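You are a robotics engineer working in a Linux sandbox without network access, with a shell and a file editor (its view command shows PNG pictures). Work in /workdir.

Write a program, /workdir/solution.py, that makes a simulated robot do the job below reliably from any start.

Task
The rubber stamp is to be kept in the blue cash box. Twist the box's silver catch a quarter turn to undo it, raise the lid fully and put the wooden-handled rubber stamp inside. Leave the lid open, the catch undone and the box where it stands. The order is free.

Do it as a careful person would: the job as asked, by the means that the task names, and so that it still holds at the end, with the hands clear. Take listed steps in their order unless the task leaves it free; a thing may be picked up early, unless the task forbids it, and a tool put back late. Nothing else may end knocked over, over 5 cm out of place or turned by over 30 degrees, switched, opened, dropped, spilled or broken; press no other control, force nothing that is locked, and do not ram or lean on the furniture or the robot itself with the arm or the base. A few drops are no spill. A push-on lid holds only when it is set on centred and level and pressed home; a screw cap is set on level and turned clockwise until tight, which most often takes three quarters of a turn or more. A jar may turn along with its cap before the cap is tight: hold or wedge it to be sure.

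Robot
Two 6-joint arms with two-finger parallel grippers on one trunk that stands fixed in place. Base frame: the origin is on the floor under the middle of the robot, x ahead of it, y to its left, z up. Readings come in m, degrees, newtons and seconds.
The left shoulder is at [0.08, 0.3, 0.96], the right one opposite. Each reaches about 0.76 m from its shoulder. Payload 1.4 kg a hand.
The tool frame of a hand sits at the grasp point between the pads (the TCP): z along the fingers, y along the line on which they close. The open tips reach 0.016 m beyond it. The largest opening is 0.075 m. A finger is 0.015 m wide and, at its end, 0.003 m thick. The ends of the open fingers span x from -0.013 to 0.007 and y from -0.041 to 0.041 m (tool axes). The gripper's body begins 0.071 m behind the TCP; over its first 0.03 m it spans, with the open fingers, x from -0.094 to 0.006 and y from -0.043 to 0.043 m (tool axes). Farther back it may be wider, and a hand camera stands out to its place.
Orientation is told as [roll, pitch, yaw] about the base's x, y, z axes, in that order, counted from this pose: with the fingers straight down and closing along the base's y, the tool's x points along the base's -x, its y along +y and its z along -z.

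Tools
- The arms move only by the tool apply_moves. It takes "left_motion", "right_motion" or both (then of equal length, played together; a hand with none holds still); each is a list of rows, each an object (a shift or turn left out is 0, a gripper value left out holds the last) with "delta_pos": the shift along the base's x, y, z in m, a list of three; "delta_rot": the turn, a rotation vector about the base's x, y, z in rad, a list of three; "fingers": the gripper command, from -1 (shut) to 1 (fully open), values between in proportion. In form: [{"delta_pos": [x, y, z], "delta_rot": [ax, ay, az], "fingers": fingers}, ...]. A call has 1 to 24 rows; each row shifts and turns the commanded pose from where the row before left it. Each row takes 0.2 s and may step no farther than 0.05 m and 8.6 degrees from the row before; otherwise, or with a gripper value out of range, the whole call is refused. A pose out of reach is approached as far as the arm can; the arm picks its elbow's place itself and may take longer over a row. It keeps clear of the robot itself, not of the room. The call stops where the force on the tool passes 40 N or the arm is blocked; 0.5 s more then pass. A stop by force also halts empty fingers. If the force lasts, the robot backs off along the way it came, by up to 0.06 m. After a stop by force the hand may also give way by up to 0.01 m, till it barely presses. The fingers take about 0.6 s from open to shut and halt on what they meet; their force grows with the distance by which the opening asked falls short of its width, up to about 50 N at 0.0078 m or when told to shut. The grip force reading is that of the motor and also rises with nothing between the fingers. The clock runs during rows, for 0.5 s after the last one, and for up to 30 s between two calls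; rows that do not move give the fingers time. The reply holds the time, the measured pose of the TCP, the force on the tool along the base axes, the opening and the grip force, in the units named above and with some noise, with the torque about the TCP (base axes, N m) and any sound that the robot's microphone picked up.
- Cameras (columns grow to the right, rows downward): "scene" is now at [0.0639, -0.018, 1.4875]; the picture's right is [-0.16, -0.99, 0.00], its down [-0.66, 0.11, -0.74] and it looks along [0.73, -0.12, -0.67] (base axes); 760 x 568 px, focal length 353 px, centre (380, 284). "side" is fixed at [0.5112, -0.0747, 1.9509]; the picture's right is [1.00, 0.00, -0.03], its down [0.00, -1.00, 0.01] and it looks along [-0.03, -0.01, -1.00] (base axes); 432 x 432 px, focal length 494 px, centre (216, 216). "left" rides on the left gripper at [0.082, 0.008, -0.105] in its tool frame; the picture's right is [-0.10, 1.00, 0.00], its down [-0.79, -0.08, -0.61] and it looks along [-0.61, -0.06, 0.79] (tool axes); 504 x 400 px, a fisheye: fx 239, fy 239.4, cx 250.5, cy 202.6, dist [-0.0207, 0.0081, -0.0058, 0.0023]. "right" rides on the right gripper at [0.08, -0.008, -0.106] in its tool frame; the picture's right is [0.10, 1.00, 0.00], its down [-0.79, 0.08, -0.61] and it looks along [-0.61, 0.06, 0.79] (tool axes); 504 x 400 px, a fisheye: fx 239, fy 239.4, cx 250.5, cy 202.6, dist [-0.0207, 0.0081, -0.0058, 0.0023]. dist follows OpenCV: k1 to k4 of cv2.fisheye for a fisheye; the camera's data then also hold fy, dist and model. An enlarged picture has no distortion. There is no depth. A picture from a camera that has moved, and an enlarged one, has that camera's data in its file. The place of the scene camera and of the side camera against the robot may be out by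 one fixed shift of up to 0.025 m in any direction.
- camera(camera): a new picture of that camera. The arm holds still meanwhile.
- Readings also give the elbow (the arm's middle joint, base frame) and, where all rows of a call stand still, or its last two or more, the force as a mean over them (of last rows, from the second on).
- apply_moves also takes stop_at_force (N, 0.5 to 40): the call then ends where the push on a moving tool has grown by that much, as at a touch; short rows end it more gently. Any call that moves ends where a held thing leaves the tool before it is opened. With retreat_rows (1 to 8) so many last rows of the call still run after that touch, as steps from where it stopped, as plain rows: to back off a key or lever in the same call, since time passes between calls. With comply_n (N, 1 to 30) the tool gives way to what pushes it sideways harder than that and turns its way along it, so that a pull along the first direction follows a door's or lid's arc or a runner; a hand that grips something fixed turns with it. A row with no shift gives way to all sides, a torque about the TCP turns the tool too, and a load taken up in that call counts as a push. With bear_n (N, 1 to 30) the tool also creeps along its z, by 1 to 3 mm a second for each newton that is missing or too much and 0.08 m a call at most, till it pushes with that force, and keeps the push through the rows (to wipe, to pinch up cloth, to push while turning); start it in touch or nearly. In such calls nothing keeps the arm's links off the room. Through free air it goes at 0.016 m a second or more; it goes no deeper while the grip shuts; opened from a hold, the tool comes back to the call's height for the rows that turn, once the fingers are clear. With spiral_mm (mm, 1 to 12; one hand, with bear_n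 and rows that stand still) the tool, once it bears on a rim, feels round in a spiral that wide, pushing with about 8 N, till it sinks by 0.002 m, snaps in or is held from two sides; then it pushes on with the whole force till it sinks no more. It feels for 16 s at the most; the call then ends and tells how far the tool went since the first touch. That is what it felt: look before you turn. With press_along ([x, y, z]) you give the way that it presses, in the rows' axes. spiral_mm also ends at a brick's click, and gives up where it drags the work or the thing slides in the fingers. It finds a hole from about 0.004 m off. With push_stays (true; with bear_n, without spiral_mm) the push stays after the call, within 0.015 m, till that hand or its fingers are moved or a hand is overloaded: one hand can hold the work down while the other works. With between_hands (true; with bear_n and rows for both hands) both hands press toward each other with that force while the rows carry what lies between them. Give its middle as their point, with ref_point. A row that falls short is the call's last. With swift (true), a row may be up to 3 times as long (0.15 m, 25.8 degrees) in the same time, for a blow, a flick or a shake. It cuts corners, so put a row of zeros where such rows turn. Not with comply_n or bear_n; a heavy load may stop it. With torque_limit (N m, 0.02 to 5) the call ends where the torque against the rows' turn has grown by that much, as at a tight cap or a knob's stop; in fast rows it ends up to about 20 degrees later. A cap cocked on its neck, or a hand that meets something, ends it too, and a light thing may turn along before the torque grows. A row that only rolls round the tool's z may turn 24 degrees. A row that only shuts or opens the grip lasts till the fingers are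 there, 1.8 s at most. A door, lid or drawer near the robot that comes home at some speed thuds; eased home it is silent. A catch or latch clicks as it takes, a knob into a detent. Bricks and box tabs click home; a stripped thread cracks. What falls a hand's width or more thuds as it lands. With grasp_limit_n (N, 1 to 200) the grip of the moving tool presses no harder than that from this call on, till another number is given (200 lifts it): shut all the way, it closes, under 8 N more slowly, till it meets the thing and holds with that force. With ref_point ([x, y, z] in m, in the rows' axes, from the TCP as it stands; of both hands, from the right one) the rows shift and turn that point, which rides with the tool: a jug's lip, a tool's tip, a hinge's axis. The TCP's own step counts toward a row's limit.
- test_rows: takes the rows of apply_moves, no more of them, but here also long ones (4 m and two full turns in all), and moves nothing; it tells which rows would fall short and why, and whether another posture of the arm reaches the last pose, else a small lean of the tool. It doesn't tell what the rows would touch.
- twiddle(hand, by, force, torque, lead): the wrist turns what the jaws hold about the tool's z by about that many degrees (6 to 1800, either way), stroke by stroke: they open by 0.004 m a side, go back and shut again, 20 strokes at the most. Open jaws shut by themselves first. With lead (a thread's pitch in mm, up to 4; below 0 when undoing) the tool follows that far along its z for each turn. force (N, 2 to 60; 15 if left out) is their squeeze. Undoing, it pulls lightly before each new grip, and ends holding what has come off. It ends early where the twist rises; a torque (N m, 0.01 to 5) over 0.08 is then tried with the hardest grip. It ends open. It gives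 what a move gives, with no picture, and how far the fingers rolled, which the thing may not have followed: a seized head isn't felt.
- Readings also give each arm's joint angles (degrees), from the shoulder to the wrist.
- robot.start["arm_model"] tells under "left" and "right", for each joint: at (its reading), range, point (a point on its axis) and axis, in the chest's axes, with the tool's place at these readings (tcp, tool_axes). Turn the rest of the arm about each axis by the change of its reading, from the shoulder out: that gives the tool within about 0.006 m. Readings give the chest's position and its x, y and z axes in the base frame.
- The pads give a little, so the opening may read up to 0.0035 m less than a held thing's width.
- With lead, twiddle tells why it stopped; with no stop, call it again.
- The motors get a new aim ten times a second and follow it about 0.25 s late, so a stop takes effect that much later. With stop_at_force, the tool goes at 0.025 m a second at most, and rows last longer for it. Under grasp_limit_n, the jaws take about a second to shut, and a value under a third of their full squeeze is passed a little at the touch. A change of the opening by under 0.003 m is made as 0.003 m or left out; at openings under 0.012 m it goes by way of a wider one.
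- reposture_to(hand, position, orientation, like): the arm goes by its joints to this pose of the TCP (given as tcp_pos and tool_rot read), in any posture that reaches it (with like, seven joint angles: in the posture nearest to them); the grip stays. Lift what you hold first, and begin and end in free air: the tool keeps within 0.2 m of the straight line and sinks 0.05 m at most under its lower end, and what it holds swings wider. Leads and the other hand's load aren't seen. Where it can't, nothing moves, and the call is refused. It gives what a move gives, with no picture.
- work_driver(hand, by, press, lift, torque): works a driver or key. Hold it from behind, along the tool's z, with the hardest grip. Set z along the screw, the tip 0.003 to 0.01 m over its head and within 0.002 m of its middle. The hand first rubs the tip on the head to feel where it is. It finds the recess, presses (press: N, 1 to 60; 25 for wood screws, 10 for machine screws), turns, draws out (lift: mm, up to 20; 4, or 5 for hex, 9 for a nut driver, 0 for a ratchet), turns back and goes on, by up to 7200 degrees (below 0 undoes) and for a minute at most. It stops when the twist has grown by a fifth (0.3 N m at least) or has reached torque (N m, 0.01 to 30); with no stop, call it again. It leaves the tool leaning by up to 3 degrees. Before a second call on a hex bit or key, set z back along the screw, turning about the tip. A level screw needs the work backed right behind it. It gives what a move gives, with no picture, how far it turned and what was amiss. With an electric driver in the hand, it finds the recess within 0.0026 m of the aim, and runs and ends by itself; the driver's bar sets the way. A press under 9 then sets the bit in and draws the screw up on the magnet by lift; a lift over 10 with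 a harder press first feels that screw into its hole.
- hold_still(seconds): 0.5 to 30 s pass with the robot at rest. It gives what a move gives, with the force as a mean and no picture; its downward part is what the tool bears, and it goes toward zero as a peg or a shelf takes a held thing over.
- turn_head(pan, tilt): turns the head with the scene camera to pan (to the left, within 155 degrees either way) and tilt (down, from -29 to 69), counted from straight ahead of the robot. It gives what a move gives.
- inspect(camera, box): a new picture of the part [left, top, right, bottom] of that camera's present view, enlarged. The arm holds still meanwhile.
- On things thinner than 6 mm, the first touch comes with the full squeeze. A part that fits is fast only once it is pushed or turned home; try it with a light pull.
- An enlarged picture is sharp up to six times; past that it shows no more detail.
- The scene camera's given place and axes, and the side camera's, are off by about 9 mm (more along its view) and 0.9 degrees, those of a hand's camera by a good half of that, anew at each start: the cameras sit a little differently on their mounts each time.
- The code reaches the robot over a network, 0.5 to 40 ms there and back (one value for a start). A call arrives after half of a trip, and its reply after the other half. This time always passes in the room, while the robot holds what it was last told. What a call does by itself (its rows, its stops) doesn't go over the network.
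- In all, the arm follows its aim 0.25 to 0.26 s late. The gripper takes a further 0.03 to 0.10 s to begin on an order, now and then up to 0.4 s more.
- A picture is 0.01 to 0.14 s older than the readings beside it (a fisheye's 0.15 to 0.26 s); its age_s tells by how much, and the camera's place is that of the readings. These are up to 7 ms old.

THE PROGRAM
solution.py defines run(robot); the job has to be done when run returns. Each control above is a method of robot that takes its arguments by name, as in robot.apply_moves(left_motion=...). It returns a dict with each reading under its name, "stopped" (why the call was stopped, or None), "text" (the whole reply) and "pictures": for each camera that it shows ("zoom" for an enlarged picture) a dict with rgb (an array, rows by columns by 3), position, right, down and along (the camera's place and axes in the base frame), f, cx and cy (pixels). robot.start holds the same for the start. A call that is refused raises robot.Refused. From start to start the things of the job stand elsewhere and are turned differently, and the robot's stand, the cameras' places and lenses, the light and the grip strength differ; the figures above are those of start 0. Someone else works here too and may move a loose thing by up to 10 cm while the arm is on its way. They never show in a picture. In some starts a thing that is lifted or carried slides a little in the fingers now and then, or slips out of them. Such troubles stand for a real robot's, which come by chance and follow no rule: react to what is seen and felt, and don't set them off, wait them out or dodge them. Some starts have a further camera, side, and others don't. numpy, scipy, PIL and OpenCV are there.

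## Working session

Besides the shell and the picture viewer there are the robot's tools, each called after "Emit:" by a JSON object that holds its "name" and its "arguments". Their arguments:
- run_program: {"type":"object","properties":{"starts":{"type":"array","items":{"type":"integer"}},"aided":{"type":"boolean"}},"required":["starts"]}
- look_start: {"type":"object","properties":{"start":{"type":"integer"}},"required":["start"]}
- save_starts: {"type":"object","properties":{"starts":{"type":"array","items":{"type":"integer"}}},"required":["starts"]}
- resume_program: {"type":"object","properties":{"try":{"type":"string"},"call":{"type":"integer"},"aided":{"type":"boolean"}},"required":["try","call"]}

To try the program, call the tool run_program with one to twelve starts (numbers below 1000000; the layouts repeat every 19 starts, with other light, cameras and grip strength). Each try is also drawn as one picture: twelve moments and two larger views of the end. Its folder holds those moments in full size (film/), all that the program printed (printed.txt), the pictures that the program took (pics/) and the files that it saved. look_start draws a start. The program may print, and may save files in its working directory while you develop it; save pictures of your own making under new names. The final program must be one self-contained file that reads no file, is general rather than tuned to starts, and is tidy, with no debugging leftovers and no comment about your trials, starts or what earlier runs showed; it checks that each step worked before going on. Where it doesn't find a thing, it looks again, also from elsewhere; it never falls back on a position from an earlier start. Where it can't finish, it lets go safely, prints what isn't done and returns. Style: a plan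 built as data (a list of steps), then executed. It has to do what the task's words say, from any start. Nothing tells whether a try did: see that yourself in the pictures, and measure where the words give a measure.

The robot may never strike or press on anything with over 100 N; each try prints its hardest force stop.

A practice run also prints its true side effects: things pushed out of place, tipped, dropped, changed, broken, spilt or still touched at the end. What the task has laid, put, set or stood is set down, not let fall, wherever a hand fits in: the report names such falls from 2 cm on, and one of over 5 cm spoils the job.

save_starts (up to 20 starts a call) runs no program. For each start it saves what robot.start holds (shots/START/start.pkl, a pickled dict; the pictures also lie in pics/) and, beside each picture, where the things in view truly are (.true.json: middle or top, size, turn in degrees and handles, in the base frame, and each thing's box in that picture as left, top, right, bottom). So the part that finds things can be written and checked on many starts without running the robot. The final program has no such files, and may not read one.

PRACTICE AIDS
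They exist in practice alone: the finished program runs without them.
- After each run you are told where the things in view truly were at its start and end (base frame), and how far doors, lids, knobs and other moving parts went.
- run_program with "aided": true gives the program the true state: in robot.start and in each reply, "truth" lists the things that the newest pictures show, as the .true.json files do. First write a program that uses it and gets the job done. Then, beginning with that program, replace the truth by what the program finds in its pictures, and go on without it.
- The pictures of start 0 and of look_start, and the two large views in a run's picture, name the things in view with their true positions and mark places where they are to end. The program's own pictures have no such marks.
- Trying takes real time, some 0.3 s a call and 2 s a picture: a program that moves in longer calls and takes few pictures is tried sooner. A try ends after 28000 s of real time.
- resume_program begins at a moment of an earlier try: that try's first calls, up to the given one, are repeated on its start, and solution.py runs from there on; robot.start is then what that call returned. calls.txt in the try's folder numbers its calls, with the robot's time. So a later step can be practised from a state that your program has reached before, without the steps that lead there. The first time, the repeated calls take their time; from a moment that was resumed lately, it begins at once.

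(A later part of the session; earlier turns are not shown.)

View /workdir/view/ends.png

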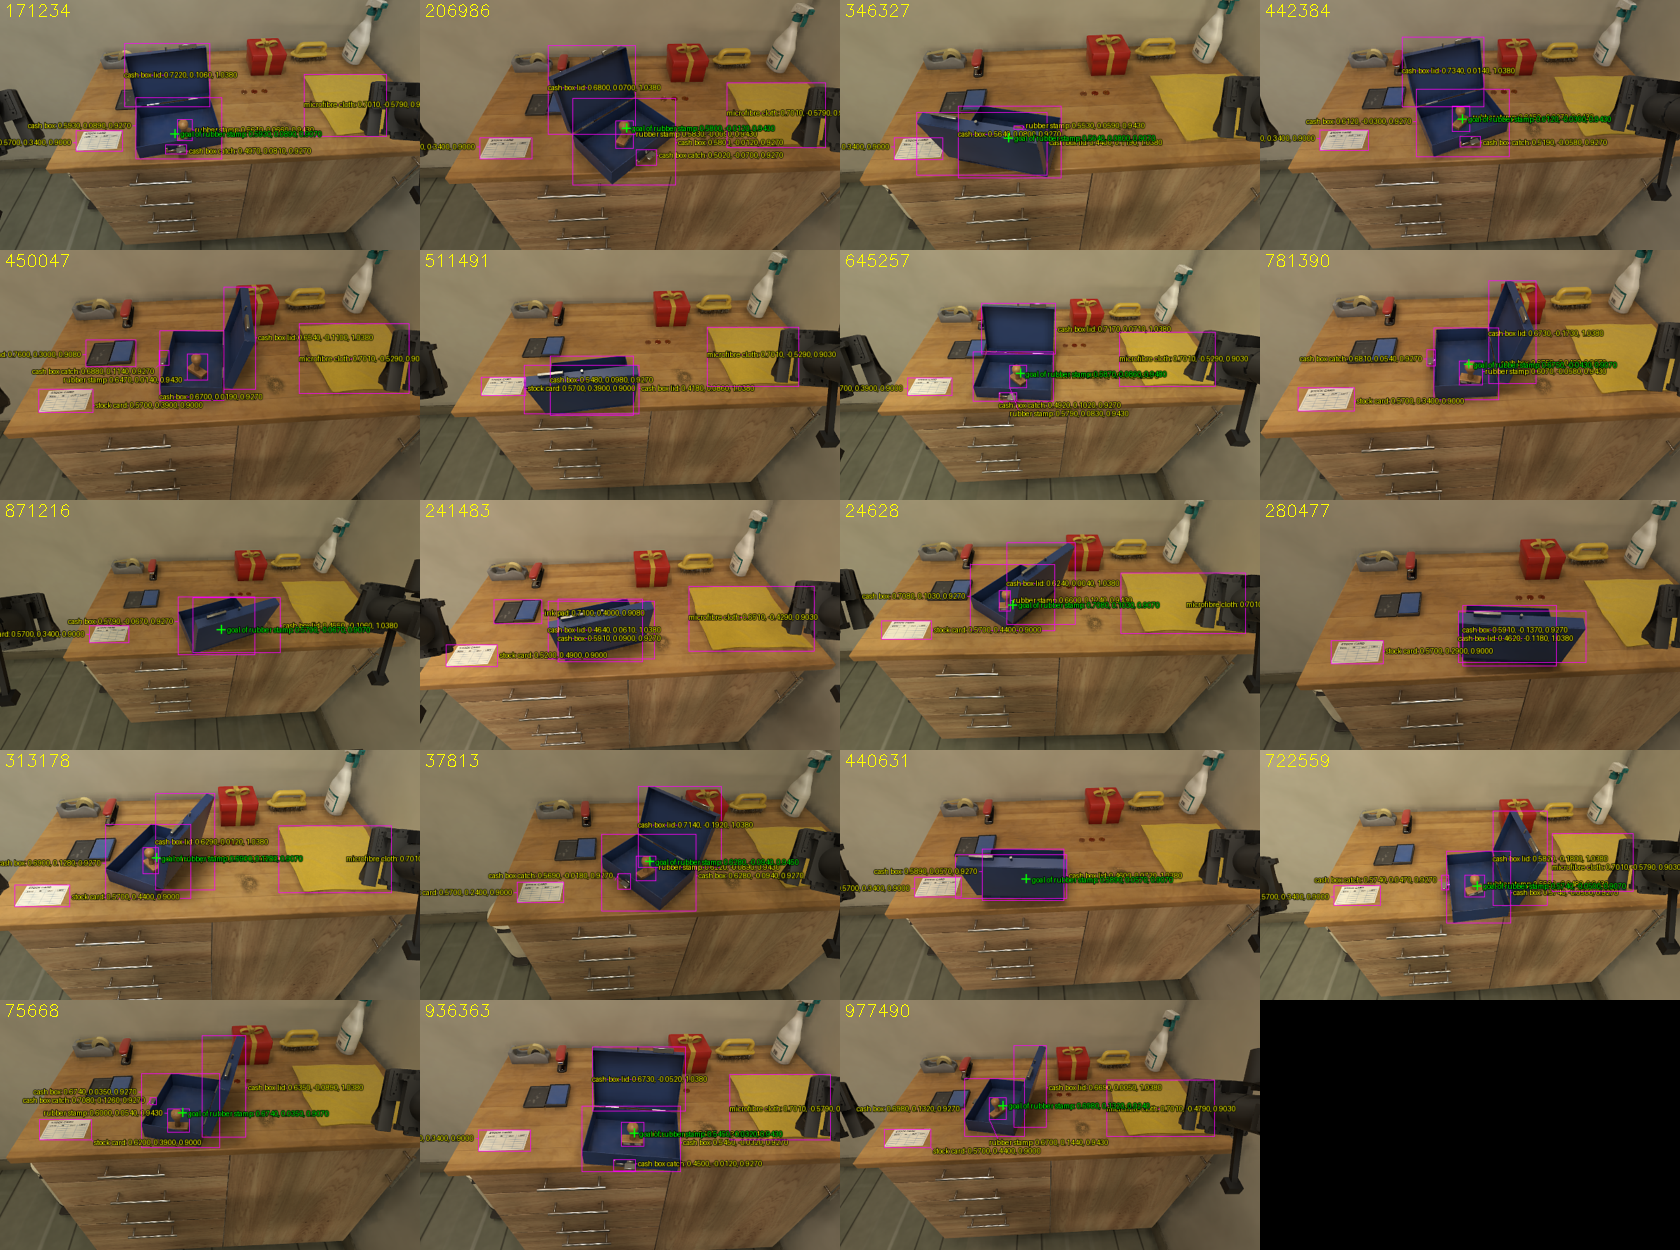

